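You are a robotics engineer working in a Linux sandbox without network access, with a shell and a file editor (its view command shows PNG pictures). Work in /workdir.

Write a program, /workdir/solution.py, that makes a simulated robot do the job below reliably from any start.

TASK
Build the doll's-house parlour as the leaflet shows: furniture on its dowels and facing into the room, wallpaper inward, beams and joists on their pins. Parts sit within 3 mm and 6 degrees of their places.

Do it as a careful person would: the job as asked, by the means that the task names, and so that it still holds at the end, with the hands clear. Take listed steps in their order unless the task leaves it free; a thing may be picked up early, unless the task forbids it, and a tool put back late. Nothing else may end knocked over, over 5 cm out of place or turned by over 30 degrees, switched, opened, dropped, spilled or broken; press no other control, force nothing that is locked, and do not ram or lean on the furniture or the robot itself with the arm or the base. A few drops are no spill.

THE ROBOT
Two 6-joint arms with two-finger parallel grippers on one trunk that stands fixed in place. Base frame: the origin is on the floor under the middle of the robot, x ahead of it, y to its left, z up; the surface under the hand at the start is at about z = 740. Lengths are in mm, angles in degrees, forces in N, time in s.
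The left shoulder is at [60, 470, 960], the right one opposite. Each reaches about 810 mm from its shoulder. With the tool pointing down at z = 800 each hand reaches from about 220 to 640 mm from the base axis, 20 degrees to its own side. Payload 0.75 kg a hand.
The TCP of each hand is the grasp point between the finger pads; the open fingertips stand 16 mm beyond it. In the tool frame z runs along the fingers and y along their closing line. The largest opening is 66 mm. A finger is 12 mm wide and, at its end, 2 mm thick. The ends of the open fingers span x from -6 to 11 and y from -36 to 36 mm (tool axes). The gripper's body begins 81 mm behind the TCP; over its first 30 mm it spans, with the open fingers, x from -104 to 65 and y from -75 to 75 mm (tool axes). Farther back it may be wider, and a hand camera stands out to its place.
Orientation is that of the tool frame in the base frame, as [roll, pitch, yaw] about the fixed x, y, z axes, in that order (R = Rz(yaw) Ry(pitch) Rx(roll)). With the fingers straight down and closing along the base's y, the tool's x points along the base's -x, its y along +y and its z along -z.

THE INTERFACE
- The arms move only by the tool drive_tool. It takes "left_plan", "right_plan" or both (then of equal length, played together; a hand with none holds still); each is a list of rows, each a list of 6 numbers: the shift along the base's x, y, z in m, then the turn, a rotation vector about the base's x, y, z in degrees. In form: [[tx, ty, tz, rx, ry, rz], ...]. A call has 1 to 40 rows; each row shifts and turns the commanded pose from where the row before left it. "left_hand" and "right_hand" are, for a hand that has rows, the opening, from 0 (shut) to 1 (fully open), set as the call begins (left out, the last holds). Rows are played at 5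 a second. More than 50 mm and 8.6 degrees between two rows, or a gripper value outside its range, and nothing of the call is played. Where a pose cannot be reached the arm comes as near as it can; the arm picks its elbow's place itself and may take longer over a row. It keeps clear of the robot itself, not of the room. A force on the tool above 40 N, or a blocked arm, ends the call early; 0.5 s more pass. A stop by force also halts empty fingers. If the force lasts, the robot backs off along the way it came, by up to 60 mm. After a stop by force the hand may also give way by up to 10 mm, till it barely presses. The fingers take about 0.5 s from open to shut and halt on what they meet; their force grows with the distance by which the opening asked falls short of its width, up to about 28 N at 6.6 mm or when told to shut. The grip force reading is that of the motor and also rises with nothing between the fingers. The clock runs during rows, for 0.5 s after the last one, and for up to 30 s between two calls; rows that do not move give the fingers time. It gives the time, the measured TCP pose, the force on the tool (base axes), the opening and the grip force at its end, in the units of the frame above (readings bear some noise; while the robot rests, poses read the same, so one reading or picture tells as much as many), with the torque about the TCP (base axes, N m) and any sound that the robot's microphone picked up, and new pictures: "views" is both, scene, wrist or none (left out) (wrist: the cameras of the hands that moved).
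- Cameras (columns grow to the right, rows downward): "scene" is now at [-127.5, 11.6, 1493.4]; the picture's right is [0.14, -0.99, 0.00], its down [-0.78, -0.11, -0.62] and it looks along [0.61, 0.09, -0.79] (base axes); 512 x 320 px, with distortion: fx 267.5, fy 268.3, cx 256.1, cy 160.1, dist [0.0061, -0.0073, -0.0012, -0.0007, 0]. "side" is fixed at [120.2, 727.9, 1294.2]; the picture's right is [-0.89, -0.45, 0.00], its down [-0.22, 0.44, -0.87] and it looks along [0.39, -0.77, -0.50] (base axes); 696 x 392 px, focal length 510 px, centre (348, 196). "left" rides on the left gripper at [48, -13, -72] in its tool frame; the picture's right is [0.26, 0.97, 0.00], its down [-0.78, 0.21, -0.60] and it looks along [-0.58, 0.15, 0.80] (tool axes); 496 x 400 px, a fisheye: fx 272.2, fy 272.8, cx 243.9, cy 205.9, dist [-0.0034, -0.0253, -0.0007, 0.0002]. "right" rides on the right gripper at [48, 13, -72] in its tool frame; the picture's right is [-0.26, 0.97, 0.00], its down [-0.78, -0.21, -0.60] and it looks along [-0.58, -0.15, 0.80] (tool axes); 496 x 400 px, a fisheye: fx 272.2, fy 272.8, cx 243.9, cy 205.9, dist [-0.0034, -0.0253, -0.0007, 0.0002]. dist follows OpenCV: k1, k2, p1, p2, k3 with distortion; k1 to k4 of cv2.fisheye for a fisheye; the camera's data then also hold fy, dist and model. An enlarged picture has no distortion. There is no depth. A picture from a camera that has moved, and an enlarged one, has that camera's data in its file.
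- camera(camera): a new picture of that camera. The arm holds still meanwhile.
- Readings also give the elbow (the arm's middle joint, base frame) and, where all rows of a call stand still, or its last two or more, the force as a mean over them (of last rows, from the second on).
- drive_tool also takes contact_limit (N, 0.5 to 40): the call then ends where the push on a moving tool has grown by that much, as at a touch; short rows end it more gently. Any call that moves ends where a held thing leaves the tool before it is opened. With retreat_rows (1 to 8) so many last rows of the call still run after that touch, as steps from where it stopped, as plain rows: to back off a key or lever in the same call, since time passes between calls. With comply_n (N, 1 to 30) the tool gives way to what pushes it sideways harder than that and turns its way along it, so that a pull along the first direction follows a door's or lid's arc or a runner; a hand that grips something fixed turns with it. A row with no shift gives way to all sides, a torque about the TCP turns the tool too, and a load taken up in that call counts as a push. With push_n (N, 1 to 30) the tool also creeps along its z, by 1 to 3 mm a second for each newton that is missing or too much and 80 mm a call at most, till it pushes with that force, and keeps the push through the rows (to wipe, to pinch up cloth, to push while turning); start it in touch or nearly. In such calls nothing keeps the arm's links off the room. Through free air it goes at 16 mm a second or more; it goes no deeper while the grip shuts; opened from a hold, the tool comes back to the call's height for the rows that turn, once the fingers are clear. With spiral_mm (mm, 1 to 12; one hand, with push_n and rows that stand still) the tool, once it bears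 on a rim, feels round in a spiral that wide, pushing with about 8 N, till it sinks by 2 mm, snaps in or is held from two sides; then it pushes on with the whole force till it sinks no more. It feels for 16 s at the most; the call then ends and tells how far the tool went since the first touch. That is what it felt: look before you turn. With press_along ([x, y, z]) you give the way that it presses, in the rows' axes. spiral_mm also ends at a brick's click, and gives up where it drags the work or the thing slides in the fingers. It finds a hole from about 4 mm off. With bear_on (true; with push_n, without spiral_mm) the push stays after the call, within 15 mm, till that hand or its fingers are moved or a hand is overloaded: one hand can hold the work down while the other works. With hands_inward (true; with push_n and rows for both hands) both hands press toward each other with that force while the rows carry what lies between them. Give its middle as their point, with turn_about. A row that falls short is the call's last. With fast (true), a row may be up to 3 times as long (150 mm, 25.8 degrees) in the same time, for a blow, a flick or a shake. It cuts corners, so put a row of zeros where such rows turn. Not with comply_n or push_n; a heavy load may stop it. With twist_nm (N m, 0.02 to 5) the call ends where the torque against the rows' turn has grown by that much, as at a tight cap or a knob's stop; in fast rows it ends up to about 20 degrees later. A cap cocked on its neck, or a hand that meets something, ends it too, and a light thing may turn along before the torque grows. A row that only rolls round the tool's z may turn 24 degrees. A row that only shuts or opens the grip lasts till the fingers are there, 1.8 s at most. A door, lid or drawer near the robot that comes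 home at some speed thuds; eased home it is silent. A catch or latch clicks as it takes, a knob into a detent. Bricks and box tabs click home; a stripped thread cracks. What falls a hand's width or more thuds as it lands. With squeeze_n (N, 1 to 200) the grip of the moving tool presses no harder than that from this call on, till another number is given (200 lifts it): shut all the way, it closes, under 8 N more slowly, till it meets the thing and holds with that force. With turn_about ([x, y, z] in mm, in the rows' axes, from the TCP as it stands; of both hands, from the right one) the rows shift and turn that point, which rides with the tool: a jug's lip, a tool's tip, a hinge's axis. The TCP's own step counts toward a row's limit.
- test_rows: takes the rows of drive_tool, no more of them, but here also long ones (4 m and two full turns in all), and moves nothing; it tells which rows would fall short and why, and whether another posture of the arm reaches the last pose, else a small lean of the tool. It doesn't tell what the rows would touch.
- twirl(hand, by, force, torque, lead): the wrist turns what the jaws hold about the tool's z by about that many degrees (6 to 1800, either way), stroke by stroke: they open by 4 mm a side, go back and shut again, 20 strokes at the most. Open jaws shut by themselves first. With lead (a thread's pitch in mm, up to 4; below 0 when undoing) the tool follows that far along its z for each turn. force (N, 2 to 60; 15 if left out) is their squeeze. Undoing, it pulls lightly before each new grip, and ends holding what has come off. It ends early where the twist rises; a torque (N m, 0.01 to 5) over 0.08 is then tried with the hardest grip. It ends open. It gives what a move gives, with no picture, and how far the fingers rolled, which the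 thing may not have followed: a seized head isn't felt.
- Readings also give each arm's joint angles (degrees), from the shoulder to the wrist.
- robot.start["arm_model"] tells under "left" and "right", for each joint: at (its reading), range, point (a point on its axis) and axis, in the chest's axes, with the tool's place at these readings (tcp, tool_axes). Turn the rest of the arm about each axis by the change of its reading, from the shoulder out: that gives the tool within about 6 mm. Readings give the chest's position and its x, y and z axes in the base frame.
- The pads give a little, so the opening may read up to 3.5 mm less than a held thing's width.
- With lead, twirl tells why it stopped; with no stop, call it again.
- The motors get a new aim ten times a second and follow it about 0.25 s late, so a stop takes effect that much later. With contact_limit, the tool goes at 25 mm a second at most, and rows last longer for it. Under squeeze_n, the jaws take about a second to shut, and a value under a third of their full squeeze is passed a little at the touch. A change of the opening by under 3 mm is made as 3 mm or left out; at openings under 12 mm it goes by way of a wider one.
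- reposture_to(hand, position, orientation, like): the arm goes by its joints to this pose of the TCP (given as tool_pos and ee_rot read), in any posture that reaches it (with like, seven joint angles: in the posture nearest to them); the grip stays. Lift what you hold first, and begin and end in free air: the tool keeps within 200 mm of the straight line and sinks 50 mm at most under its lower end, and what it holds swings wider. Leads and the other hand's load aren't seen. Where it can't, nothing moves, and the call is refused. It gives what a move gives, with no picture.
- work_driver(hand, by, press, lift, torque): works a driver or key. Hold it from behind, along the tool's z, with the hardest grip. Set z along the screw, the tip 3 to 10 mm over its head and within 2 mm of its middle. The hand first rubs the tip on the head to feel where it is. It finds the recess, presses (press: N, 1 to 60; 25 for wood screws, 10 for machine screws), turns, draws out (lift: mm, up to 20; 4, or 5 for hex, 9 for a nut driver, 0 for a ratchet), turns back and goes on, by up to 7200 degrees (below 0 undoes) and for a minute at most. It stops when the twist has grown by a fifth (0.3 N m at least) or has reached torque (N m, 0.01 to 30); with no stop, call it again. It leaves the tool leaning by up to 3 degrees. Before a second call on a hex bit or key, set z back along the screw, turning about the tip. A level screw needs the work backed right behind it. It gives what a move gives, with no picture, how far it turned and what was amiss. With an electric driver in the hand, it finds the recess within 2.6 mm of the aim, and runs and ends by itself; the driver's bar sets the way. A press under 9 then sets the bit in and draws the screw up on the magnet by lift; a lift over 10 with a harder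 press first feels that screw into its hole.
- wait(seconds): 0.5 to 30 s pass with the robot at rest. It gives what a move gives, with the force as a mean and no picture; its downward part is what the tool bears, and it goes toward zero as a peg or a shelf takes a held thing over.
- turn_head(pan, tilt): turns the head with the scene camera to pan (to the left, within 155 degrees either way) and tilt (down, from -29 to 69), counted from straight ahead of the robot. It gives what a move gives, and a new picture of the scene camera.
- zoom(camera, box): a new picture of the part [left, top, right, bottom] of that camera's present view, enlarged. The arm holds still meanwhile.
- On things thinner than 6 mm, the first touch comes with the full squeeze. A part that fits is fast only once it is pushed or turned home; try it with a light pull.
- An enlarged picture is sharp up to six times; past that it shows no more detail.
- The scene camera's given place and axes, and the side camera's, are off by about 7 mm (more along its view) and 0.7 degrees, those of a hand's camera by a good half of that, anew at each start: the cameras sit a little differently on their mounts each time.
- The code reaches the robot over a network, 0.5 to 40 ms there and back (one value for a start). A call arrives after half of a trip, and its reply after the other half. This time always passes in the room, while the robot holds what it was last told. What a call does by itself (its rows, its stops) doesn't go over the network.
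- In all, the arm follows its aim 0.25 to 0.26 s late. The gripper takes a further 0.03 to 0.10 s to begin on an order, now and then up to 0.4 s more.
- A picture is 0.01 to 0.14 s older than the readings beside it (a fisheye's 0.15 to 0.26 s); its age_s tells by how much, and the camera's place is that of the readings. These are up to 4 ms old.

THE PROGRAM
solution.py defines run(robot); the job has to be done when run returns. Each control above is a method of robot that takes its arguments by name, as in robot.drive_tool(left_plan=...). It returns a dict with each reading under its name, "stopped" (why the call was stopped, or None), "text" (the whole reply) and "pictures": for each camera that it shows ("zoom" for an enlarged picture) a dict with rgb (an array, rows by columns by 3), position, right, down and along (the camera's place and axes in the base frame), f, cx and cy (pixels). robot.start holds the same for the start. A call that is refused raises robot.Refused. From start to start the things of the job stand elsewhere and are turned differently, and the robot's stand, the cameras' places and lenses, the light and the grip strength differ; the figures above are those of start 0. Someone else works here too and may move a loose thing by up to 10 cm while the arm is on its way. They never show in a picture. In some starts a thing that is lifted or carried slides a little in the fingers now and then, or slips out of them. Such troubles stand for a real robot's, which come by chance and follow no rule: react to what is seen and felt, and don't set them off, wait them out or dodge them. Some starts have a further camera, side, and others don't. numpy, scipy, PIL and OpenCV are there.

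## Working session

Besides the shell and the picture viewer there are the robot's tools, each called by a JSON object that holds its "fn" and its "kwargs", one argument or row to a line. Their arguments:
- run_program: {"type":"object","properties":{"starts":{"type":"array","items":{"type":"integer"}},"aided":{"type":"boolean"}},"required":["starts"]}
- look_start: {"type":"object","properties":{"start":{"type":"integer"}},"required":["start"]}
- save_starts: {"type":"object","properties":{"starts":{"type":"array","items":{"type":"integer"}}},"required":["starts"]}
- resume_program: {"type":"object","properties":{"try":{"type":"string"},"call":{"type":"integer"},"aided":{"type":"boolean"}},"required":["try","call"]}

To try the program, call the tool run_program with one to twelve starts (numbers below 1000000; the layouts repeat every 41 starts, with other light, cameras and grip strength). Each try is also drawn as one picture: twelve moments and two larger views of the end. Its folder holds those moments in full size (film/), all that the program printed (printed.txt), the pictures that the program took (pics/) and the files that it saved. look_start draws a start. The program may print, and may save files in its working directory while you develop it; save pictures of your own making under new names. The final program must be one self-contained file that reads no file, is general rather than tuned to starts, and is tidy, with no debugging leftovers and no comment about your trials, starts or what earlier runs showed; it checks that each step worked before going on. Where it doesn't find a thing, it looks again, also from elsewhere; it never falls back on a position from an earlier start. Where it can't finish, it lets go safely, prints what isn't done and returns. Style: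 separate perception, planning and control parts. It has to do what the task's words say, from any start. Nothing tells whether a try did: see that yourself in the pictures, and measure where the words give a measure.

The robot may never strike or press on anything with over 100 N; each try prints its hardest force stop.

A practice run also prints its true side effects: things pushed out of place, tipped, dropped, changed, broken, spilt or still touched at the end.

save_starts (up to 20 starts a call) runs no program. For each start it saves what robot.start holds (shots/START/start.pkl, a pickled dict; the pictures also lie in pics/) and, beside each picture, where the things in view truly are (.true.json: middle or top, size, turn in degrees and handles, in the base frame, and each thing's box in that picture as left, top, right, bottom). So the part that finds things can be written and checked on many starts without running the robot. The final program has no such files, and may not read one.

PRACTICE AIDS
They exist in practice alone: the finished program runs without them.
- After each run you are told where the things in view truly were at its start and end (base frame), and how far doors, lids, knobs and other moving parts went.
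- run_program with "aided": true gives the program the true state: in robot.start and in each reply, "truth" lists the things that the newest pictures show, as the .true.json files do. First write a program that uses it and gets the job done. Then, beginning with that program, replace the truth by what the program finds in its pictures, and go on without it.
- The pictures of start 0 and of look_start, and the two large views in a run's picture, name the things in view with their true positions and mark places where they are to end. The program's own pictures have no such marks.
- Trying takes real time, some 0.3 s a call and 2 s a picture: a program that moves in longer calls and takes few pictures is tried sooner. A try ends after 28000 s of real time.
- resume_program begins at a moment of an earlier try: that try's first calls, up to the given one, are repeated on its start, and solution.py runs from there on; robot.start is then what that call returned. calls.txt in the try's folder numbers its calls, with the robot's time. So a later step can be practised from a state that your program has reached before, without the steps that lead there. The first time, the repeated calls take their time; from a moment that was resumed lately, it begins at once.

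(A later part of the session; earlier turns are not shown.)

```bash
cd /workdir; cat src/44_job.py
```

```text
# ======================================================================================
# Control: handling one part
# ======================================================================================

class Handler:
    """Picks a part up, passes it from hand to hand and sets it, checking each stage by sight."""

    # How a part may have slid in the fingers, as (angle, drop): the likely ways, and the others.
    SLIDES = ([(0, 0), (-13, 2), (13, 2), (0, 7), (-13, 7), (13, 7)],
              [(0, 16), (0, 26), *itertools.product((-28, 28, -44, 44, -62, 62), (0, 12))])

    def __init__(self, world, planner, eyes, finder, mover):
        self.world, self.planner, self.eyes, self.finder, self.mover = world, planner, eyes, finder, mover

    def _lose(self, part):
        self.world.forget(part)
        return Trouble(f"the {part.name} is not where it was")

    def _head_view(self, part):
        return self.eyes.from_head(part.corners)

    def _in_fingers(self, part, at, slide):
        """Covariance of a held part's pose, given how far it may have slid along the pads."""
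        tool = self.world.tool(part.holder)
        axes = np.kron(np.eye(2), tool[:3, :3])
        local = spread_of((slide, 0.65, slide), (1.3, 1.5 * slide, 1.3))
        return repivot(axes @ local @ axes.T, apply(tool, PAD), apply(at, part.shape.middle))

    def _rolled(self, part):
        """The poses of a part that was held by two edges, and has rolled so that the pads bear on its faces."""
        closing, pads = part.hold.grasp[:3, 1], apply(part.hold.grasp, PAD)
        skew = np.degrees(np.arctan2(closing[1], closing[0])) % 90
        if not 8 < skew < 82 or abs(closing[2]) > 0.5 or part.hold.hand.opening > part.hold.width - 3:
            return []
        return [part.pose @ motion(np.r_[0, 0, 0, angle * Z], pads) for angle in (skew, skew - 90)]

    def watch(self, part, reply=None, helped=False, extra=()):
        """Measure how a part lies in the fingers, maybe with the help of the other hand's camera. Returns the views."""
        hand = part.holder
        if not part.hold.gripping:
            raise Trouble(f"the {part.name} has slipped from the fingers")
        views = [self.eyes.from_hand(hand, reply), self._head_view(part), *extra]
        if helped:
            views.append(self.eyes.from_hand(self.world.other(hand)))
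        tool, thoughts = self.world.tool(hand), [part.pose] + self._rolled(part)
        closing, pads = tool[:3, 1], apply(tool, PAD)
        for slides in self.SLIDES:
            rivals = [motion(np.r_[drop * (closing[2] * closing - Z), angle * closing], pads) @ thought
                      for angle, drop in slides for thought in thoughts]
            sighting = self.finder.locate(part, views, self._in_fingers(part, part.pose, 0.9),
                                          [(at, self._in_fingers(part, at, 3.5)) for at in rivals], slides is self.SLIDES[-1])
            if sighting.clear:
                break
        if sighting.absent:
            raise Trouble(f"the {part.name} does not show in the {hand.name} hand")
        if hand.opening < part.hold.width - 4.5:
            part.hold.width = hand.opening + 1
        return views

    def _check_approach(self, part, view):
        """Make sure that a part and its neighbours are still where they were, before the fingers go among them."""
        near = [p for p in self.world.loose() if np.linalg.norm(p.middle - part.middle) < 130 + p.shape.radius]
        gone = self.finder.gone(near, [view, self.eyes.from_head(np.vstack([p.corners for p in near]))])
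        for moved_part in gone:
            self.world.forget(moved_part)
        if gone:
            raise Trouble(f"the {gone[0].name} has been moved")

    def _close_on(self, part, hold):
        """Bring the open fingers round a part, by sight, and shut them."""
        hand, mover, grasp, planned = hold.hand, self.mover, hold.grasp, part.pose
        reply = mover.travel(hand, part.pose @ grasp @ pose(-STAND_OFF * Z), hold.opening, look=True,
                             check=None if part.holder else lambda view: self._check_approach(part, view))
        views = [self.eyes.from_hand(hand, reply)]
        if part.holder:
            doubt = spread_of(2.5, 2.5)
            self.watch(part, extra=views)
        else:
            doubt = STANDING
            if self.finder.locate(part, views + [self._head_view(part)], doubt, flips=True).absent:
                raise self._lose(part)
        if np.linalg.norm(gap(planned @ grasp, part.pose @ grasp) * (1, 1, 1, 0.7, 0.7, 0.7)) > 11:
            raise Trouble(f"the {part.name} lies otherwise than was thought")
        for back, share in ((14, 0.3), *[(0, 0.15)] * 4):
            self.finder.locate(part, [self.eyes.from_hand(hand, mover.glide(hand, part.pose @ grasp @ pose(-back * Z), look=True))], doubt * share)
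            reached = inverse(part.pose) @ self.world.tool(hand)
            off = apply(inverse(grasp) @ reached, PAD) - PAD
            loss = weakness_of(part.name, (reached @ pose(-off[1] * Y))[None], hold.width)[0] - hold.weakness
            if (np.abs(off) < (1.8, 1.3, 1.8)).all() and loss < 2:
                break
        if abs(off[1]) < 5 and loss < 3 and mover.shut(hold):
            return
        self.planner.failures[hand].append(part.pose @ hold.grasp)
        mover.open_to(hand, hold.opening)
        mover.glide(hand, self.world.tool(hand) @ pose(-STAND_OFF * Z))
        raise Trouble(f"the fingers missed the {part.name}")

    def _take(self, part, hold):
        """Shut the fingers on a part, and reckon that the pads square and centre it."""
        self._close_on(part, hold)
        grip = inverse(self.world.tool(hold.hand)) @ part.pose
        square = motion(np.r_[0, 0, 0, np.degrees(np.cross(grip[:3, :3] @ hold.grasp[:3, 1], Y))], PAD) @ grip
        grip = shifted(square, -apply(square, apply(hold.grasp, PAD))[1] * Y)
        part.hold = Hold(hold.hand, inverse(grip), hold.width, hold.weakness)
        self.world.refresh()

    def pick(self, part, hold):
        """Take a part and lift it clear."""
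        rise = max(self.planner.way_out(part), LIFT)
        self._take(part, hold)
        low, high = (shifted(self.world.tool(hold.hand), up * Z) for up in (rise - 14, rise))
        self.watch(part, self.mover.glide(hold.hand, low, high @ pose(-4 * Z), step=4, free=False, look=True))

    def pass_over(self, part, hold, meeting):
        giver = part.hold
        self.mover.travel(giver.hand, meeting @ giver.grasp)
        self._take(part, hold)
        self.mover.open_to(giver.hand, giver.opening - 4)
        self.mover.glide(giver.hand, self.world.tool(giver.hand) @ pose(-45 * Z), step=7)
        self.watch(part, helped=True)
        self.mover.rest(giver.hand)

    def lift_out(self, part):
        """Raise a held part clear of whatever it is in."""
        start, rise = part.pose, self.planner.way_out(part)
        for left in np.arange(0, rise, 20)[::-1]:
            self.mover.carry(part, shifted(start, (rise - left) * Z), free=False)

    def _hover(self, part, place):
        """Bring a held part over its place, and see how it lies in the fingers. Returns its Landing and the views."""
        for _ in range(3):
            landing = self.planner.landing(part, place)
            if landing is None:
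                break
            hover = landing.at(place.entry + HOVER + 8)
            views = self.watch(part, self.mover.travel(part.holder, hover @ part.hold.grasp, look=True))
            if difference(part.name, part.pose, hover) < 5:
                return landing, views
        raise Trouble(f"the {part.name} has shifted in the fingers")

    def _let_go(self, part, rest):
        """Open the fingers and draw them back. Returns what the hand then sees."""
        hand = part.holder
        self.mover.release(part.hold)
        tool, part.hold, part.pose = self.world.tool(hand), None, rest
        reply = self.mover.glide(hand, shifted(tool, Z) @ pose(-14 * Z), shifted(tool, 4 * Z) @ pose(-36 * Z), look=True)
        return self.eyes.from_hand(hand, reply)

    def put_down(self, part, place):
        landing, _ = self._hover(part, place)
        self.mover.carry(part, landing.seat, step=4, press=3)
        if self.finder.locate(part, [self._let_go(part, landing.seat), self._head_view(part)], STANDING).absent:
            raise self._lose(part)

    def set_down(self, part):
        """Lower a held part, turned as it is, onto a free spot of the mat."""
        rest = self.planner.free_spot(part)
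        if rest is None:
            raise Trouble(f"there is no room to set the {part.name} down")
        self.mover.travel(part.holder, shifted(rest, 15 * Z) @ part.hold.grasp)
        self.mover.carry(part, rest, step=4, press=2)
        self._let_go(part, rest)

    def lay_aside(self, part):
        """Put a held part in its rack, or else on the mat; but not a wall, which would fall flat there."""
        plan = self.planner.racking(part)
        if plan:
            self.bring(part, plan.place, plan)
            self.world.unseat(part)
        elif part.name in WALLS:
            raise Trouble(f"there is no way back to the rack for the {part.name}")
        else:
            self.set_down(part)

    def _post_watcher(self, part, place, landing, views):
        """Send the free hand to where its camera best shows a held part's foot over its place."""
        watcher = self.world.other(part.holder)
        tools = [landing.at(height) @ part.hold.grasp @ pose(-back * Z)
                 for height, back in ((landing.early, 0), (landing.early, 30), (place.entry, 0))]
        vantages = self.planner.vantages(watcher, apply(landing.at(place.entry + 12), (0, 0, part.shape.low[2])), tools)
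        if vantages:
            self.mover.travel(watcher, self.eyes.best_vantage(watcher, vantages, part, views), FULL_OPENING)

    def _engage(self, part, landing):
        """Centre a part just over what takes it, and feel it in. Returns whether it has sunk.

        Posts tip over with whatever rubs their tops, so a wall can only be tried straight.
        """
        mover, entry = self.mover, landing.entry

        def sunk():
            return landing.height_of(part) < entry - min(entry / 2, 4)

        hover = landing.at(entry + HOVER)
        self.watch(part, mover.carry(part, hover, look=True), helped=True)
        if difference(part.name, part.pose, hover) > 9:
            raise Trouble(f"the {part.name} has shifted in the fingers")
        mover.centre(part, landing.at(entry + HOVER - 1), 0.8)
        mover.carry(part, landing.at(entry - 2), step=3, press=5.5)
        for radii in ((0.8, 3), (3, 5.5)):
            if not sunk() and part.name not in WALLS:
                mover.circle(part, landing.at(entry - 2), radii)
        return sunk()

    def _lower(self, part, landing):
        """Lower an engaged part by stages, and wriggle it where it sticks. Returns whether it is seen to be down."""
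        mover, stalls = self.mover, 0

        def astray(limit):
            goal = landing.at(landing.height_of(part))
            return np.linalg.norm(apply(goal, part.feet) - apply(part.pose, part.feet), axis=1).max() > limit

        for stage in itertools.count():
            aim = max(landing.height_of(part) - (14 if stage else 8), landing.early)
            limit, press, last = aim + (4 if aim else 2), 0 if aim else 3 + 3 * stalls, aim == landing.early
            mover.carry(part, landing.at(aim), free=False, press=press)
            if not stage or last or landing.height_of(part) > limit:
                self.watch(part, helped=True)
            if last and landing.height_of(part) <= limit and not astray(7.5):
                mover.centre(part, landing.at(landing.height_of(part)), 1.5, free=False, press=press)
            stuck = landing.height_of(part) > limit
            stalls += stuck
            if astray(7.5) or stalls == 3:
                return False
            if stuck:
                mover.circle(part, landing.at(landing.height_of(part) - 1), (0.8, 3))
            elif last:
                return not astray(5.5)

    def fit(self, part, place):
        landing, views = self._hover(part, place)
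        self._post_watcher(part, place, landing, views)
        self.watch(part, helped=True)
        grasp = part.hold.grasp
        for _ in range(8 if part.name in WALLS else 4):
            if self._engage(part, landing) and self._lower(part, landing):
                break
            self.lift_out(part)
            if np.linalg.norm(gap(grasp, part.hold.grasp)) > 9:
                raise Trouble(f"the {part.name} has shifted in the fingers")
        else:
            self.planner.failures[part.holder].append(landing.seat @ part.hold.grasp)
            raise Trouble(f"the {part.name} does not go in")
        watcher = self.world.other(part.holder)
        views = [self._let_go(part, landing.seat), self.eyes.from_hand(watcher), self._head_view(part)]
        hung = [(shifted(landing.seat, rise * Z), SEATED) for rise in np.arange(6, landing.early + 7, 6)]
        if self.finder.locate(part, views, SEATED, hung, flips=True).absent:
            raise self._lose(part)
        if not place.takes(part):
            raise Trouble(f"the {part.name} does not sit right")

    def inspect(self, part):
        """Measure a part that lies free, with the head and each free hand from its best vantage. Returns a Sighting."""
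        world, views = self.world, [self._head_view(part)]
        for hand in world.hands:
            vantages = [] if world.load(hand) else self.planner.vantages(hand, part.middle, [world.tool(world.other(hand))])
            if vantages:
                with contextlib.suppress(Trouble):
                    vantage = self.eyes.best_vantage(hand, vantages, part, views)
                    views.append(self.eyes.from_hand(hand, self.mover.travel(hand, vantage, FULL_OPENING, look=True)))
                    self.mover.rest(hand)
        return self.finder.locate(part, views, SEATED, [(part.pose, 3 * SEATED + STANDING)])

    def bring(self, part, place, plan):
        for _ in range(9):
            if not part.holder:
                self.pick(part, plan.holds[0])
            elif len(plan.holds) > 1:
                self.pass_over(part, plan.holds[1], plan.meetings[0])
            elif plan.place is not place:
                self.put_down(part, plan.place)
            else:
                return self.fit(part, place)
            plan = self.planner.plan(part, place)
            if plan is None:
                break
        raise Trouble(f"no way to bring the {part.name} to its place")
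```

```bash
cd /workdir; cat src/46_build.py src/24_kit.py
```

```text
# ======================================================================================
# Control: the job as a whole
# ======================================================================================

def looking(side, x, y, z, heading, tilt):
    """A tool pose in the kit frame, given as for the left hand, that points down and somewhat inward."""
    return pose((x, y * side, z), turn(-heading * side * Z) @ turn(-tilt * Y) @ np.diag([-1.0, 1, -1]))


class Builder:
    """Follows the leaflet step by step, and recovers from what goes wrong."""

    ATTEMPTS = 10
    LOOKOUTS = [(-75, 75, 230, 30, 25), (-130, 250, 230, 0, 15), (-130, 450, 200, 0, 15), (-30, 300, 250, 0, 35),
                (-170, 60, 200, 60, 5), (20, 150, 260, 60, 35)]

    def __init__(self, world, eyes):
        self.world, self.eyes = world, eyes
        self.planner, self.finder = Planner(world), Finder(world, eyes)
        self.mover = Mover(world, self.planner, eyes)
        self.handler = Handler(world, self.planner, eyes, self.finder, self.mover)
        self.slider = Slider(world, self.planner, eyes, self.mover)

    def _look_from(self, hand, lookout, opening=FULL_OPENING):
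        """Take a hand to a lookout, or as near to it from its own side as it can go."""
        for retreat in (0, 50, 100, 150):
            tool = shifted(looking(hand.side, *lookout), retreat * np.array([-0.2, hand.side, 0]))
            if self.planner.comfortable(hand, tool):
                with contextlib.suppress(Trouble):
                    return self.mover.travel(hand, tool, opening, look=True)
        raise Trouble(f"the {hand.name} hand cannot reach its lookout")

    def _warm_up(self, hand):
        """Let a hand see its own fingers and the floor from two sides, to learn its errors."""
        replies = [self._look_from(hand, (-75, 75, 200, 30, 25))]
        replies += [self.mover.open_to(hand, opening, look=True) for opening in (40, 18)]
        self.eyes.calibrate(hand, replies)
        self.eyes.from_hand(hand, replies[-1])
        with contextlib.suppress(Trouble):
            self.eyes.from_hand(hand, self._look_from(hand, (-100, 130, 210, 70, 35), 50))
        self.mover.rest(hand)

    def prepare(self):
        self.eyes.calibrate_head()
        self.finder.check_slots()
        self.finder.find_missing(self.finder.overview())
        for hand in self.world.hands:
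            self._warm_up(hand)
        if self.finder.missing():
            self._seek_by_hand()

    def _seek_by_hand(self):
        for hand in self.world.hands:
            for lookout in self.LOOKOUTS:
                if self.finder.missing() and not self.world.load(hand):
                    with contextlib.suppress(Trouble):
                        self.finder.find_missing([self.eyes.from_hand(hand, self._look_from(hand, lookout))])
            self.mover.make_way()

    def _seek(self):
        """Look for the parts that are missing: with the head, and then with the hands."""
        if self.finder.missing():
            self.finder.check_slots()
            self.finder.find_missing(self.finder.overview())
        if self.finder.missing():
            self._seek_by_hand()

    def _take_stock(self):
        """Forget the parts that the head sees gone. Those that were set get a closer look first."""
        parts = [part for part in self.world.parts if not part.holder]
        bands = [[part for part in parts if np.clip(round(part.middle[1] / 280), -1, 1) == band] for band in (-1, 0, 1)]
        for group in filter(None, bands):
            for part in self.finder.gone(group, [self.eyes.from_head(np.vstack([p.corners for p in group]))]):
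                if not part.place or self.handler.inspect(part).absent:
                    self.world.forget(part)
                elif not part.place.suits(part.pose, 1.3):
                    self.world.unseat(part)

    def _is_filled(self, place):
        """Whether a closer look shows that some part lies in a place after all."""
        for part in self.world.loose():
            if part.name == place.kind and place.suits(part.pose, 3):
                if self.handler.inspect(part).absent:
                    self.world.forget(part)
                elif place.takes(part):
                    return True
        return False

    def _review(self):
        """See what the hands still hold, take them out of the way, and find what has gone astray."""
        self.eyes.follow_kit()
        for part in self.world.held():
            if part.hold.gripping:
                self.handler.lift_out(part)
            else:
                self.world.forget(part)
        for hand in self.world.hands:
            if hand.pinching and not self.world.load(hand):
                self.mover.open_to(hand, hand.opening + 10)
        self.mover.make_way()
        self._take_stock()
        self._seek()

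    def _choose(self, place, step):
        """The best (part, plan) for a place, with an eye to a twin place that is still to be filled."""
        parts = ([part for part in self.world.parts if part.holder and part.name == place.kind]
                 or [part for part in self.world.loose() if part.name == place.kind])
        twins = [other for other in step if other is not place and other.kind == place.kind and not other.part]
        options = []
        for part in parts:
            plan = self.planner.plan(part, place)
            if plan:
                onward = self.planner.plan(parts[part is parts[0]], twins[0]) if len(parts) == 2 == len(twins) + 1 else plan
                options.append((plan.cost + (onward.cost if onward else 40), part, plan))
        if not options:
            raise Trouble(f"no way to bring a {place.kind} to its place" if parts else f"no {place.kind} was found")
        return min(options, key=lambda option: option[0])[1:]

    def _fill(self, place, step, afresh):
        """One try at a place. A part in the hand is laid aside if it is the wrong one, or to begin afresh."""
        for part in self.world.held():
            if afresh or part.name != place.kind:
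                self.handler.lay_aside(part)
                self._review()
        if not self._is_filled(place):
            part, plan = self._choose(place, step)
            self.handler.bring(part, place, plan)

    def _assemble(self, steps):
        """Fill the first open place, again and again, until a last look shows none. Returns whether it came to that."""
        tries = {place: 0 for step in steps for place in step}
        while True:
            try:
                self._review()
            except MISHAPS as mishap:
                print(f"While looking round: {mishap}")
            place, step = next(((place, step) for step in steps for place in step if not place.part), (None, None))
            if place is None or tries[place] >= self.ATTEMPTS:
                return place is None
            tries[place] += 1
            try:
                self._fill(place, step, tries[place] % 3 == 0)
            except MISHAPS as mishap:
                print(f"At the {place.kind}: {mishap}")

    def _free_hands(self):
        for put_away in (self.handler.lay_aside, self.handler.set_down):
            for part in self.world.held():
                with contextlib.suppress(*MISHAPS):
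                    put_away(part)

    def _slide(self, draw):
        self._free_hands()
        for attempt in range(0 if self.world.held() else 3):
            try:
                if attempt:
                    self._review()
                return self.slider.slide(draw)
            except MISHAPS as mishap:
                print(f"While sliding the mat: {mishap}")

    def build(self, steps):
        """Furnish the room, raise the rest with the mat drawn near, and look it all over with the mat back home."""
        self._assemble(steps[:2])
        self._slide(self.planner.handy_draw())
        if self._assemble(steps):
            self._slide(0)
            self._assemble(steps)

    def withdraw(self):
        """Set down whatever is still held, leave the mat at home, and take the hands clear."""
        self._slide(0)
        with contextlib.suppress(*MISHAPS):
            self.mover.make_way()


def set_up(robot):
    """Move the arms out of the head's view, and find the kit."""
    link = Link(robot)
    hands = [Hand(link, name) for name in SIDES]
    link.listeners += [hand.read for hand in hands]
    for hand in hands:
        hand.swing_to(backward(hand.side, rest_pose(hand.side)))
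    for pan, tilt in ((0, 46), (0, 54), (-20, 46), (20, 46), (0, 36)):
        view = View(link.call("turn_head", pan=pan, tilt=tilt)["pictures"]["scene"])
        kit = find_kit(view)
        if kit is not None:
            world = World(kit, hands)
            link.listeners.append(world.refresh)
            return Builder(world, Eyes(link, world, view))
    raise Trouble("the kit was not found")


def run(robot):
    steps, builder = leaflet_steps(), None
    try:
        builder = set_up(robot)
        builder.prepare()
        builder.build(steps)
    except MISHAPS as mishap:
        print(f"Stopped: {mishap}")
    if builder:
        builder.withdraw()
    undone = [place.kind for step in steps for place in step if not place.part]
    print("Not in place: " + ", ".join(undone) if undone else "The parlour is built.")


def find_kit(view):
    """The kit's pose in the frame of view.pose, from a picture of the whole bench; None if it isn't there."""
    cell, bench = 6.0, Body("bench", BENCH_SHAPE)
    xs, ys = np.meshgrid(np.arange(-100, 1200, cell), np.arange(-900, 900, cell), indexing="ij")
    pixels = view.project(np.dstack([xs, ys, np.full_like(xs, 755)]))
    hues = np.ascontiguousarray(tone(view.sample(pixels))[..., 1:], np.float32)
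    us, vs = np.meshgrid(np.arange(-432, 433, cell), np.arange(-432, 433, cell), indexing="ij")
    eye = np.array([0, 0, 5000.0])
    plan = Hits(FIXTURES + [bench], eye, unit(np.dstack([us, vs, 0 * us]).reshape(-1, 3) - eye))
    pattern = np.nan_to_num(tone(plan.colour)[:, 1:]).reshape(us.shape + (2,)).astype(np.float32)
    region = ((us > MAT_X[0] - 30) & (us < MAT_X[1] + 30) & (np.abs(vs) < MAT_Y[1] + 30)).astype(np.float32)
    pattern = (pattern - pattern[region > 0].mean(0)) * region[..., None]
    best, middle = (0, None), (len(us) - 1) / 2
    for yaw in range(-90, 91, 5):
        turned = cv2.warpAffine(pattern, cv2.getRotationMatrix2D((middle, middle), yaw, 1), us.shape)
        _, score, _, (column, row) = cv2.minMaxLoc(cv2.matchTemplate(hues, turned, cv2.TM_CCORR))
        if score > best[0]:
            best = score, upright(xs[row, 0] + middle * cell, ys[0, column] + middle * cell, 750, yaw)
    if best[1] is None:
        return None
    read = view.pose
    view.pose = inverse(best[1]) @ read
    view.balance(FIXTURES)

    def move(M):
        view.pose = inverse(M) @ view.pose

    fit = align(lambda: [Outline(view, FIXTURES, [bench])], move, np.zeros(3), spread_of(9, (0.7, 0.7, 2)), rounds=6)
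    if fit is None or fit.share < 0.4:
        return None
    level = turn(yaw_of(read @ inverse(view.pose)) * Z)
    return pose(read[:3, 3] - level @ view.pose[:3, 3], level)
```

```bash
cd /workdir; cat src/33_plans.py src/31_grasps.py
```

```text
# ======================================================================================
# Planning: which hand holds a part how, and where the hands meet and look from
# ======================================================================================

STAND_OFF, LIFT, HOVER = 34.0, 28.0, 5.0
# Where the arms reach the back of the room at ease, and how far the mat can come before it catches on the bench's edge.
HANDY_DISTANCE, LONGEST_DRAW = 470.0, 86.0


def strain(side, q, bend, leeway=0.0):
    """A cost for postures near the arm's limits, infinite beyond them. A nearly straight arm is very unsteady."""
    room = np.minimum(q - bend - JOINT_LOW, JOINT_HIGH - q + bend)
    room[..., 2] = np.minimum(q[..., 2] - JOINT_LOW[2], room[..., 2] - 8)
    cost = (np.maximum(1 - room / (10, 9, 30, 20, 18, 20), 0) ** 2 * (4, 4, 16, 4, 4, 4)).sum(-1)
    return np.where((room + leeway > (2, 0.8, 1.5, 4, 3, 4)).all(-1), cost, np.inf)


def crowding(clearance, least=2.2, leeway=0.0):
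    return np.where(clearance + leeway > least, 5 * np.maximum(1 - (clearance - least) / 8, 0) ** 2, np.inf)


def varied(poses, cost, count, apart=9.0):
    """Indices of cheap poses that differ from each other."""
    marks = np.c_[poses[:, :3, 3], 28 * poses[:, :3, 2], 10 * poses[:, :3, 0]]
    cost, chosen = cost.copy(), []
    while len(chosen) < count and np.isfinite(cost.min()):
        chosen.append(cost.argmin())
        distance = np.linalg.norm(marks - marks[chosen[-1]], axis=1)
        cost += np.where(distance < apart, np.inf, 0.5 * np.exp(-distance / 18))
    return np.array(chosen, int)


def blindness(side, tools, head, foot):
    """A cost for tool poses at which a hand's camera looks away from the floor, the more if the hand hides a foot from the head."""
    blind = np.clip(1.1 + 2 * tools[:, 2, :3] @ (-0.58, 0.15 * side, 0.8), 0, 1)
    off_sight = np.linalg.norm(np.cross(tools[:, :3, 3] - 110 * tools[:, :3, 2] - foot, unit(head - foot)), axis=1)
    return blind * (1 + 2.5 * np.clip((120 - off_sight) / 50, 0, 1))


def taking(tools):
    """The stations, as (tool poses, play of the fingers), of picking a part up."""
    return ([(tools @ pose(-back * Z), PLAY) for back in (0, 14, STAND_OFF)]
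            + [(pose(14 * Z) @ tools, 0), (pose(LIFT * Z) @ tools @ pose(-4 * Z), 0)])


def leaving(tools, early, top):
    """The stations of lowering a part from top to early above its seat, and letting it go."""
    return ([(pose((early + up) * Z) @ tools @ pose(-back * Z), 7) for up, back in ((0, 0), (1, 14), (3, 28))]
            + [(pose(rise * Z) @ tools, 0) for rise in ((early + top) / 2, top)])


class Landing:
    """How a held part is set in a place: its final pose, and how far above that it is let go."""

    def __init__(self, cost, place, seat, early):
        self.cost, self.seat, self.early, self.entry, self.aside = cost, seat, early, place.entry, place.aside

    def height_of(self, part):
        return part.pose[2, 3] - self.seat[2, 3]

    def at(self, height):
        """The part's pose on its way in, some way short of its seat."""
        steering = np.interp(height, self.entry * np.array([0.2, 0.4, 0.85, 0.95]), (0, 1, 1, 0))
        return shifted(self.seat, height * Z + steering * self.aside)


class Plan:
    """The holds that take a part to a place, and its poses where they change."""

    def __init__(self, cost, place, holds, meetings=()):
        self.cost, self.place, self.holds, self.meetings = cost, place, holds, meetings


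class Planner:
    def __init__(self, world):
        self.world, self.failures = world, {hand: [] for hand in world.hands}

    def _wariness(self, hand, tools):
        """A cost for tool poses like those at which a hand has failed before."""
        return sum(5 * np.exp(-np.linalg.norm((tools - failed)[:, :3] * (0, 40, 60, 1), axis=(1, 2)) / 25)
                   for failed in self.failures[hand])

    def obstacles(self, ignore=(), arm=None):
        """The fixtures and the parts but for some, the room, and maybe an arm."""
        groups = [(thing.shape.blocks, thing.pose) for thing in self.world.besides(*ignore)]
        groups += [(corners, self.world.bench.pose @ at) for corners, at in SURROUNDINGS]
        groups.append((TRUNK, inverse(self.world.reckoning.kit)))
        if arm:
            links = self.world.links(arm)
            groups += [(hand_blocks(arm.side, arm.opening), links[5]), (FOREARM, links[2]), (UPPER_LINK, links[1])]
        return Obstacles(groups)

    def space(self, hand, obstacles=None, opening=None):
        """The room for a hand, by default as things stand now."""
        world, load = self.world, self.world.load(hand)
        bend, shift = world.reckoning.errors(hand.side, hand.q)
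        carried = apply(inverse(load.hold.grasp), load.shape.blocks) if load and obstacles is None else None
        return Space(hand.side, shifted(world.reckoning.kit, -shift), bend,
                     obstacles or self.obstacles([load], world.other(hand)),
                     hand.opening if opening is None else opening, carried)

    def comfortable(self, hand, tool):
        space = self.space(hand)
        return strain(hand.side, space.joints(tool), space.bend) < 3

    def _rate(self, hand, obstacles, widths, stations):
        """The cost of each of some ways for a hand, given their stations."""
        space, cost, postures = self.space(hand, obstacles), np.zeros(len(widths)), []
        leeway = 1.3 if self.world.load(hand) and len(widths) < 25 else 0.0
        for tools, _ in stations:
            alive, q = np.isfinite(cost), np.zeros((len(widths), 6))
            q[alive] = space.joints(tools[alive])
            postures.append(q)
            cost[alive] = np.maximum(cost[alive], strain(hand.side, q[alive], space.bend, leeway))
            cost[np.abs(q - postures[0]).max(1) > 70] = np.inf
        clear = np.full(len(widths), 10.0)
        for width, (q, (_, play)) in itertools.product(np.unique(widths), zip(postures, stations)):
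            chosen = np.flatnonzero((widths == width) & np.isfinite(cost) & (clear > 2 - leeway))
            if len(chosen):
                space.pieces = hand_pieces(hand.side, min(width + play, FULL_OPENING))
                clear[chosen] = np.minimum(clear[chosen], space.clearance(q[chosen], 10))
        return cost + crowding(clear, leeway=leeway)

    def picking(self, hand, part):
        """The cost of each grasp for picking a part up where it is."""
        grasps = GRASPS[part.name]
        tools = part.pose @ grasps.poses
        cost = self._rate(hand, self.obstacles([part]), grasps.width, taking(tools)) + self._wariness(hand, tools)
        return cost + 0.6 * grasps.cost + 0.012 * np.linalg.norm(grasps.poses[:, :3, 3] - part.shape.middle, axis=1)

    def setting(self, hand, part, place, grasps, widths):
        """For grasps on a part: the cost of setting it in its place, and how early it is let go."""
        obstacles, top, tools = self.obstacles([part]), place.entry + HOVER + 6, place.pose @ grasps
        cost, early = np.full(len(grasps), np.inf), np.zeros(len(grasps))
        for height in np.unique(place.early * np.array([0, 0.35, 0.65, 1])):
            extra = height and 2 + 2 * height / place.early
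            k = np.flatnonzero(cost > extra + 1)
            rated = extra + self._rate(hand, obstacles, widths[k], leaving(tools[k], height, top))
            early[k[rated < cost[k]]], cost[k] = height, np.minimum(cost[k], rated)
        pads = (grasps @ np.r_[PAD, 1])[:, :3]
        levers = np.linalg.norm(np.cross(pads * (1, 1, 0), Z) * grasps[:, :3, 1], axis=1)
        cost += 0.035 * levers + 0.008 * np.linalg.norm(pads - part.shape.middle, axis=1) + 0.02 * pads[:, 2]
        cost += blindness(hand.side, tools, apply(inverse(self.world.reckoning.kit), HEAD), place.pose[:3, 3])
        return cost + 1.6 * self._wariness(hand, tools), early

    def _finishing(self, hand, part, place):
        """The cost of each listed grasp for the last stage, with the part turned whichever way suits."""
        grasps = GRASPS[part.name]
        cost = self.setting(hand, part, place, grasps.poses, grasps.width)[0].reshape(-1, grasps.families)
        return np.tile(cost.min(0), len(cost)) + grasps.cost

    def landing(self, part, place):
        """How the hand that holds a part can set it in a place; or None."""
        turns, hold = SYMMETRIES[part.name], part.hold
        cost, early = self.setting(hold.hand, part, place, turns @ hold.grasp, np.full(len(turns), hold.width))
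        best = cost.argmin()
        return Landing(cost[best], place, place.pose @ turns[best], early[best]) if np.isfinite(cost[best]) else None

    def handy_draw(self):
        """How far the mat should be drawn in for the arms to work at ease at the back of the room."""
        draw = (self.world.reckoning.kit @ self.world.bench.pose)[0, 3] - HANDY_DISTANCE
        blocked = any(part.on_bench and part.corners[:, 0].min() < MAT_X[0] for part in self.world.parts)
        return min(draw, LONGEST_DRAW) if draw > 25 and not blocked else 0.0

    def towing(self, hand, M):
        """The best hold on a fixture by which a hand can help to slide the mat by a motion; or None."""
        fixture = POST_RACK if hand.side > 0 else RAILS
        grasps, space = GRASPS[fixture.name], self.space(hand)
        cost = self._rate(hand, self.obstacles([fixture]), grasps.width, taking(grasps.poses)[:3])
        cost += strain(hand.side, space.joints(M @ grasps.poses), space.bend) + grasps.cost + self._wariness(hand, grasps.poses)
        best = cost.argmin()
        return Hold(hand, grasps.poses[best], grasps.width[best], grasps.cost[best]) if np.isfinite(cost[best]) else None

    def way_out(self, part):
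        """How far a part has to be lifted to come well clear of what it stands in."""
        rises = np.arange(0, 130, 4)
        clear = self.obstacles([part]).clearance(part.shape.blocks, np.array([shifted(part.pose, r * Z) for r in rises]), 3)
        rise = rises[np.argmax(clear > 1.5)]
        return rise + 8 * (rise > 0)

    def _fitting(self, giver, taker, grasps, widths):
        """The cost, for lack of room between the hands, of each grasp by which the taker may take over."""
        blocks = hand_blocks(giver.hand.side, giver.opening - 4)
        obstacles = Obstacles([(blocks, giver.grasp), (blocks, giver.grasp @ pose(-25 * Z))])
        clear = np.full(len(grasps), 14.0)
        for width, back in itertools.product(np.unique(widths), (0, 20)):
            chosen = np.flatnonzero((widths == width) & (clear > 4))
            if len(chosen):
                pieces = hand_pieces(taker.side, min(width + PLAY, FULL_OPENING))
                clear[chosen] = np.minimum(clear[chosen], obstacles.clearance(pieces, grasps[chosen] @ pose(-back * Z), 14))
        return crowding(clear, 5) + 1.5 * np.maximum(grasps[:, :3, 2] @ giver.grasp[:3, 2] - 0.1, 0)

    def _chains(self, part, place, picks, ends):
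        """Sequences of holds that take a part to its place, cheapest first, as (cost, holds)."""
        grasps, hands = GRASPS[part.name], self.world.hands

        def holds(hand, cost, count):
            return [(cost[k], Hold(hand, grasps.poses[k], grasps.width[k], grasps.cost[k])) for k in varied(grasps.poses, cost, count)]

        if part.holder:
            firsts, landing = [(part.hold.weakness / 2, part.hold)], self.landing(part, place)
            found = [(landing.cost + part.hold.weakness - 1.5, [part.hold])] if landing else []
        else:
            found = [(cost, [hold]) for hand in hands for cost, hold in holds(hand, picks[hand] + ends[hand], 3)]
            firsts = [entry for hand in hands for entry in holds(hand, picks[hand] + 0.4 * grasps.cost, 14)]
        lasts = {hand: varied(grasps.poses, ends[hand], 400 if part.holder else 90, 4 if part.holder else 7) for hand in hands}

        def extend(cost, chain, chosen, rest, count):
            taker = self.world.other(chain[-1].hand)
            total = np.full(len(grasps.poses), np.inf)
            total[chosen] = cost + 3.5 + rest[chosen] + self._fitting(chain[-1], taker, grasps.poses[chosen], grasps.width[chosen])
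            return [(c, chain + [hold]) for c, hold in holds(taker, total, count)]

        def close(cost, chain):
            taker = self.world.other(chain[-1].hand)
            return extend(cost, chain, lasts[taker], ends[taker], 3)

        found += [entry for cost, hold in firsts for entry in close(cost, [hold])]
        if min([cost for cost, _ in found], default=np.inf) > 11:
            between = varied(grasps.poses, grasps.cost, 250)
            for cost, hold in sorted(firsts, key=lambda entry: entry[0])[:8]:
                if len(lasts[hold.hand]):
                    found += [entry for link in extend(cost, [hold], between, grasps.cost, 30 if part.holder else 8)
                              for entry in close(*link)]
        return sorted(found, key=lambda entry: entry[0])

    def meeting(self, part, giver, taker):
        """A pose of the part, low over the mat, at which one hold can pass to the other; or None."""
        turns = Rotation.random(1500, random_state=0).as_matrix()
        spots = np.array(list(itertools.product((-150, -90), (-90, 0, 90), (110, 170, 240))))
        poses = np.tile(np.eye(4), (len(turns) * len(spots), 1, 1))
        poses[:, :3, :3] = np.repeat(turns, len(spots), 0)
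        middle = (giver.grasp[:3, 3] + taker.grasp[:3, 3]) / 2
        poses[:, :3, 3] = np.tile(spots, (len(turns), 1)) - poses[:, :3, :3] @ middle
        obstacles = self.obstacles([part])
        cost, postures = np.tile(spots[:, 2] / 70, len(turns)) + 0.7 * (1 - poses[:, 2, 2]), []
        for hold, back in itertools.product((giver, taker), (0, STAND_OFF + 15)):
            space = self.space(hold.hand, obstacles, hold.opening)
            q = space.joints(poses @ hold.grasp @ pose(-back * Z))
            cost += strain(hold.hand.side, q, space.bend) + ((q[:, 3] / 150) ** 2 + (q[:, 5] / 190) ** 2 + ((q[:, 4] - 60) / 70) ** 2) / 2
            cost += self._wariness(hold.hand, poses @ hold.grasp)
            postures.append((space, q))
        best = np.argsort(cost)[:400]
        best = best[np.isfinite(cost[best])]
        if not len(best):
            return None
        clear = obstacles.clearance(part.shape.blocks, poses[best], 30)
        for space, q in postures:
            clear = np.minimum(clear, space.clearance(q[best], 30))
        cost = cost[best] + crowding(clear / 3, 6)
        return poses[best[cost.argmin()]] if np.isfinite(cost.min()) else None

    def _parkings(self, part):
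        """Free poses on the mat, within reach of both hands, in which a part can rest."""
        shape, turns = part.shape, RESTING_TURNS[part.name]
        turns = turns[(turns[:, 2, 2] > 0.9) | (np.arange(len(turns)) % 3 == 0)]
        obstacles = Obstacles([(thing.shape.blocks, thing.pose) for thing in self.world.besides(part, FIXTURES[0], self.world.bench)])
        poses = []
        for R, side in itertools.product(turns, (-1, 1)):
            spots = np.array([(x, side * y, 0) for y in range(0, 330, 40) for x in (-140, -160, -120)])
            at = np.array([pose(spot - (R @ shape.middle) * (1, 1, 0) - (shape.points @ R[2]).min() * Z, R) for spot in spots])
            free = (obstacles.clearance(shape.blocks, at, 20) > 18) & ((at[:, 0, :3] @ shape.points.T).min(1) + at[:, 0, 3] > MAT_X[0] + 6)
            poses += list(at[free][[0, 3, 6][:(free.sum() + 2) // 3]][1 if side > 0 else 0:][:2])
        return np.array(poses).reshape(-1, 4, 4)

    def racking(self, part):
        """The cheapest plan that stands a held post or wall in an empty slot of its rack; or None."""
        places = [Place(kind, at, RACK_DEPTHS[kind]) for slot in SLOTS for kind, at in slot
                  if kind == part.name in RACK_DEPTHS and self.world.vacant(at)]
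        plans = [self.plan(part, place) for place in places]
        return min((plan for plan in plans if plan and plan.place in places), key=lambda plan: plan.cost, default=None)

    def free_spot(self, part):
        """The nearest clear pose on the mat for a held part, turned only about the upright; or None."""
        space, turns = self.space(part.holder), [turn(yaw * Z) @ part.pose[:3, :3] for yaw in range(0, 360, 30)]
        poses = np.array([pose((x, y, 0) - (R @ part.shape.middle) * (1, 1, 0) - (part.shape.points @ R[2]).min() * Z, R)
                          for R in turns for x in (-135, -100, -40, 20) for y in range(-360, 361, 40)])
        q = space.joints(pose(15 * Z) @ poses @ part.hold.grasp)
        cost = strain(space.side, q, space.bend) + np.linalg.norm(q - part.holder.q, axis=1) / 50 + crowding(space.clearance(q), 10)
        return poses[cost.argmin()] if np.isfinite(cost.min()) else None

    def _by_parking(self, part, picks, ends):
        """A plan that sets a part down where it can be taken again by a better grasp; or None."""
        grasps, obstacles, poses = GRASPS[part.name], self.obstacles([part]), self._parkings(part)

        def legs(hand, tools, widths, cost, stations):
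            rated = self._rate(hand, obstacles, np.tile(widths, len(poses)), stations((poses[:, None] @ tools).reshape(-1, 4, 4)))
            return rated.reshape(len(poses), -1) + cost

        onward, options = 30 + 6.0 * (poses[:, 2, 2] < 0.9) + np.abs(poses[:, 1, 3]) / 30, []
        for hand in self.world.hands:
            k = varied(grasps.poses, ends[hand], 50, 7)
            if len(k) and len(poses):
                onward = np.minimum(onward, legs(hand, grasps.poses[k], grasps.width[k], ends[hand][k] + 0.6 * grasps.cost[k], taking).min(1))
        for hand in [part.holder] if part.holder else self.world.hands:
            if part.holder:
                k, tools, widths, cost = [0], part.hold.grasp[None], np.array([part.hold.width]), 0
            else:
                k = varied(grasps.poses, picks[hand] + 0.6 * grasps.cost, 40, 7)
                tools, widths, cost = grasps.poses[k], grasps.width[k], (picks[hand] + 0.6 * grasps.cost)[k]
            if len(tools) and len(poses):
                total = legs(hand, tools, widths, cost, lambda at: leaving(at, 0, HOVER + 3)) + onward[:, None] + 5 + 4 * (poses[:, 2, 2, None] < 0.9)
                spot, best = np.unravel_index(total.argmin(), total.shape)
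                options.append(Plan(total.min(), Place(part.name, poses[spot], 0), [Hold(hand, tools[best], widths[best], grasps.cost[k[best]])]))
        return min((plan for plan in options if np.isfinite(plan.cost)), key=lambda plan: plan.cost, default=None)

    def plan(self, part, place):
        """The cheapest workable plan that brings a part to its place, or nearer to that; or None."""
        best, hands = None, self.world.hands
        if part.holder:
            part.hold.weakness = weakness_of(part.name, part.hold.grasp[None], part.hold.width)[0]
        ends = {hand: self._finishing(hand, part, place) for hand in hands}
        picks = {hand: self.picking(hand, part) for hand in hands if not part.holder}
        for cost, holds in self._chains(part, place, picks, ends)[:12]:
            meetings = [self.meeting(part, a, b) for a, b in zip(holds, holds[1:])]
            if all(at is not None for at in meetings):
                best = Plan(cost, place, holds, meetings)
                break
        if best and best.cost < 15:
            return best
        parked = None if part.name in WALLS else self._by_parking(part, picks, ends)
        return min(filter(None, (best, parked)), key=lambda plan: plan.cost, default=None)

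    def vantages(self, hand, focus, keep_clear):
        """Some (cost, tool pose) from which a hand's camera looks at a point, clear of the other hand's poses."""
        camera, gaze = np.array([48, -13 * hand.side, -72]), turn((-7 * hand.side, -15, 0))
        poses = []
        for heading, dip, roll in itertools.product(range(0, 360, 20), (18, 32, 46, 62), (0, -50, 50, -100, 100)):
            R = turn(heading * Z) @ turn((dip - 90) * Y) @ np.diag([-1.0, 1, -1]) @ turn(roll * Z)
            poses += [pose(focus - distance * R[:, 2] - R @ gaze.T @ camera, R @ gaze.T) for distance in (155, 200, 260)]
        poses, other = np.array(poses), self.world.other(hand)
        space = self.space(hand)
        q = space.joints(poses)
        cost = strain(hand.side, q, space.bend) + np.linalg.norm(q - hand.q, axis=1) / 150
        cost[q[:, 2] < 25] = np.inf
        chosen = np.flatnonzero(np.isfinite(cost))
        if len(chosen):
            blocks = hand_blocks(other.side, other.opening + PLAY)
            ahead = Obstacles([(blocks, tool) for tool in keep_clear]).clearance(space.pieces, poses[chosen], 40)
            cost[chosen] += crowding(np.minimum(space.clearance(q[chosen]), ahead - 8) / 3, 6)
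        return [(cost[k], poses[k]) for k in varied(poses, cost, 22, 40)]


# ======================================================================================
# Planning: where the parts go, and how they can be held
# ======================================================================================

class Place:
    """Where a part of some kind belongs.

    Entry is how far above its seat it begins to engage, early how far above the seat it may
    be let go (being guided by then), and aside how it is steered round things on its way down.
    """

    def __init__(self, kind, at, entry, early=0, aside=0 * X):
        self.kind, self.pose, self.entry, self.early, self.aside = kind, at, entry, early, aside
        self.part = None

    def suits(self, at, leniency=1.0):
        """Whether a part at some pose lies closely enough."""
        turns, middle = self.pose @ SYMMETRIES[self.kind], SHAPES[self.kind].middle
        angle = min(np.linalg.norm(gap(turned, at)[3:]) for turned in turns) if self.kind != "table" else lean_of(at)
        off = apply(at, middle) - apply(self.pose, middle)
        return np.linalg.norm([*off[:2], max(off[2], 0)]) < 2.6 * leniency and angle < 4.5 * leniency

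    def takes(self, part):
        """Count a part as set here, if it suits."""
        if self.suits(part.pose):
            self.part, part.place = part, self
        return self.part is part


def leaflet_steps():
    """The places, grouped in the steps of the leaflet."""
    def on_dowels(kind, x, y, yaw):
        return Place(kind, upright(x, y, FLOOR_TOP, yaw), 6.5)

    def in_slots(kind, x, y, yaw, aside=0 * X):
        return Place(kind, upright(x, y, FLOOR_TOP, yaw), POST_HEIGHT, 40, aside)

    eaves = FLOOR_TOP + POST_HEIGHT
    return [[on_dowels("fireplace", 52, 0, -90), on_dowels("dresser", 52, 61, -90), on_dowels("clock", 53, -63, -90)],
            [on_dowels("table", -18, 32, -90), on_dowels("armchair", -14, -42, -125)],
            [Place("post", upright(x, y, FLOOR_TOP, -90), 11) for x, y in SOCKETS],
            [in_slots("long wall", 65, 0, -90, 1.8 * X)],
            [in_slots("window wall", 0, 100, 0), in_slots("door wall", 0, -100, 180)],
            [Place("beam", upright(x, 0, eaves, -90), 11, 5) for x in (65, -65)],
            [Place("joist", upright(0, y, eaves + BEAM_HEIGHT, 0), 9.4, 3) for y in (36, -36)]]


PAD_POINTS = np.array([(x, 0, z) for x in np.linspace(-1, 8, 7) for z in np.linspace(-0.5, 13.5, 10)])


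class Pinch:
    """A block of a part, in some frame, on whose two faces across one axis the pads can bear."""

    def __init__(self, axis, xs, ys, zs, frame=None, cost=0.0):
        self.axis, self.spans, self.cost = axis, np.sort([xs, ys, zs], axis=1), cost
        self.frame = np.eye(4) if frame is None else frame
        self.width, self.tiny = np.ptp(self.spans[axis]), np.ptp(self.spans, axis=1).max() < 10

    def weakness(self, tools):
        """For tool poses in the part's frame: a cost for how little of the pads bears, infinite if it is too little."""
        tools, margin = inverse(self.frame) @ tools, 0.3 + 3 * np.eye(3)[self.axis]
        pads = PAD_POINTS @ tools[:, :3, :3].transpose(0, 2, 1) + tools[:, None, :3, 3]
        bears = ((pads > self.spans[:, 0] - margin) & (pads < self.spans[:, 1] + margin)).all(2)
        count = bears.sum(1) + 1e-9
        spread = np.linalg.norm(PAD_POINTS - (bears @ PAD_POINTS / count[:, None])[:, None], axis=2)
        strength = (spread * bears).sum(1) / count
        good = (count > 7.5) & (strength > 1.5) if self.tiny else (count > 13) & (strength > 2.3)
        return np.where(good & (np.abs(tools[:, self.axis, 1]) > 0.97),
                        self.cost + 0.8 * (5 - strength) + 1.5 * (1 - count / len(PAD_POINTS)), np.inf)


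def by_faces(xs, ys, zs, axes=(0, 1)):
    return [Pinch(axis, xs, ys, zs) for axis in axes]


def by_corners(xs, ys, zs):
    """Pinches on two opposite upright edges of a block."""
    angle, half = np.degrees(np.arctan2(np.ptp(ys), np.ptp(xs))), np.hypot(np.ptp(xs), np.ptp(ys)) / 2
    return [Pinch(0, both(half), both(2.5), zs, upright(np.mean(xs), np.mean(ys), 0, yaw), 2.5) for yaw in both(angle)]


def by_pin(x, radius, zs):
    return [Pinch(0, both(radius), both(radius), zs, upright(x, 0, 0, yaw), 3.0) for yaw in range(-45, 46, 15)]


def wall_pinches(half, clear):
    return [Pinch(1, both(half), both(2), (90, 107.6))] + [Pinch(1, (clear * s, half * s), both(2), (0, 107.6)) for s in (-1, 1)]


PINCHES = {
    "clock": [p for block in ((both(9.9), both(6.8), (64.4, 84.9)), (both(7.4), (-5.2, 6.2), (22, 64.4)))
              for p in by_faces(*block) + by_corners(*block)],
    "fireplace": by_faces(both(26), (-4.9, 8.9), (8.2, 48.2), [0]) + by_corners(both(26), (-4.9, 8.9), (8.2, 48.2))
                 + by_faces(both(28), both(8.95), (48.2, 51.8))
                 + [Pinch(1, (16 * s, 26 * s), (-4.9, 8.9), (8.2, 48.2)) for s in (-1, 1)]
                 + [p for xs in ((-26, -16), (16, 26)) for p in by_corners(xs, (-4.9, 8.9), (8.2, 38.2))],
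    "dresser": [Pinch(0, both(23), (-1.8, 8.9), (36, 79)), Pinch(1, both(23), (-1.8, 8.9), (36, 76)),
                Pinch(1, both(23), (-4.85, 8.9), (76.2, 78.9))] + by_faces(both(23), both(8.9), (0, 36))
               + by_corners(both(23), (-1.8, 8.9), (36, 76)) + by_corners(both(23), both(8.9), (0, 36)),
    "armchair": [Pinch(0, both(16.8), both(15), (0, 27)), Pinch(0, both(16.8), (9.7, 15.3), (20, 43)),
                 Pinch(1, both(16), (9.2, 15.8), (28, 43))],
    "table": [Pinch(0, both(21), both(3), (26, 33)), Pinch(0, both(13.65), both(3), (0, 7.9)),
              Pinch(2, (8, 20), both(8), (26, 33))],
    "post": [Pinch(0, both(8.75), both(8.75), (0, POST_HEIGHT))],
    "long wall": wall_pinches(94.3, 64), "door wall": wall_pinches(59.2, 29), "window wall": wall_pinches(59.2, 29),
    "beam": by_faces((0, 108.8), both(9), (0, BEAM_HEIGHT), (1, 2)) + by_pin(36, 2.35, (BEAM_HEIGHT, BEAM_HEIGHT + 8.8)),
    "joist": by_faces((0, 74), both(6.5), (0, 8.7), (1, 2)),
    "post rack": [Pinch(0, -145 + both(16), 272 + both(96), (1, 14))],
    "rails": [Pinch(1, (-45, 40), y + both(3.9), (1, 7.8)) for y in (-330, -220.3)]}


def weakness_of(kind, tools, width):
    """A cost for each of some grasps of one width, which allows for the part sliding down a little."""
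    def least(poses):
        return np.min([np.full(len(tools), 9)]
                      + [pinch.weakness(turned @ poses) for pinch in PINCHES[kind] if abs(pinch.width - width) < 4.5
                         for turned in (SYMMETRIES[kind] if len(tools) == 1 else [np.eye(4)])], 0)

    return 0.7 * least(tools) + 0.2 * least(pose(5 * Z) @ tools) + 0.1 * least(pose(10 * Z) @ tools)


class Grasps:
    """The ways to hold a kind of part: tool poses in its frame, their widths and a cost for weakness.

    Grasps of one family differ only by a symmetry of the part.
    """

    def __init__(self, kind):
        self.kind, self.own = kind, Obstacles([(SHAPES[kind].blocks, np.eye(4))])
        poses, width, cost = (np.concatenate(c) for c in zip(*map(self._on_block, PINCHES[kind])))
        copies = len(SYMMETRIES[kind])
        self.poses = (SYMMETRIES[kind][:, None] @ poses).reshape(-1, 4, 4)
        self.width, self.cost, self.families = np.tile(width, copies), np.tile(cost, copies), len(poses)

    def _on_block(self, pinch):
        axis, width, tiny = pinch.axis, pinch.width, pinch.tiny
        closing, across = np.eye(3)[axis], np.eye(3)[axis - 1]
        offsets = np.arange(-7.5, 8, 1.25) if tiny else np.array([-7.5, -3.5, 0, 3.5, 7.5])
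        steps = [[span.mean()] if k == axis else span.mean() + offsets if np.ptp(span) <= 13 else
                 np.linspace(*span + (3, -3), int(np.clip(np.ptp(span) / 7, 1, 8)) * 2 - 1) for k, span in enumerate(pinch.spans)]
        turns = [np.c_[np.cross(y, z), y, z] for y in (closing, -closing)
                 for z in [turn(angle * closing) @ across for angle in range(0, 360, 10)]]
        poses = pinch.frame @ np.array([pose(spot - R @ PAD, R) for spot in itertools.product(*steps) for R in turns])
        poses = poses[np.isfinite(pinch.weakness(poses))]
        fingers = hand_pieces(1, width + (3.5 if tiny else 1))[:4]
        palm = np.vstack([hand_pieces(side, 0)[4:] for side in (-1, 1)])
        free = self.own.clearance(palm, poses, 10) > 8
        for nudge in ((1.5, 0, 1.5), (-1.5, 0, 0), (0, 0, -12)):
            free[free] = self.own.clearance(fingers, poses[free] @ pose(np.array(nudge) * (0.6 if tiny else 1)), 1) > 0.2
        return poses[free], np.full(free.sum(), width), weakness_of(self.kind, poses[free], width)


GRASPS = Book(Grasps)
```

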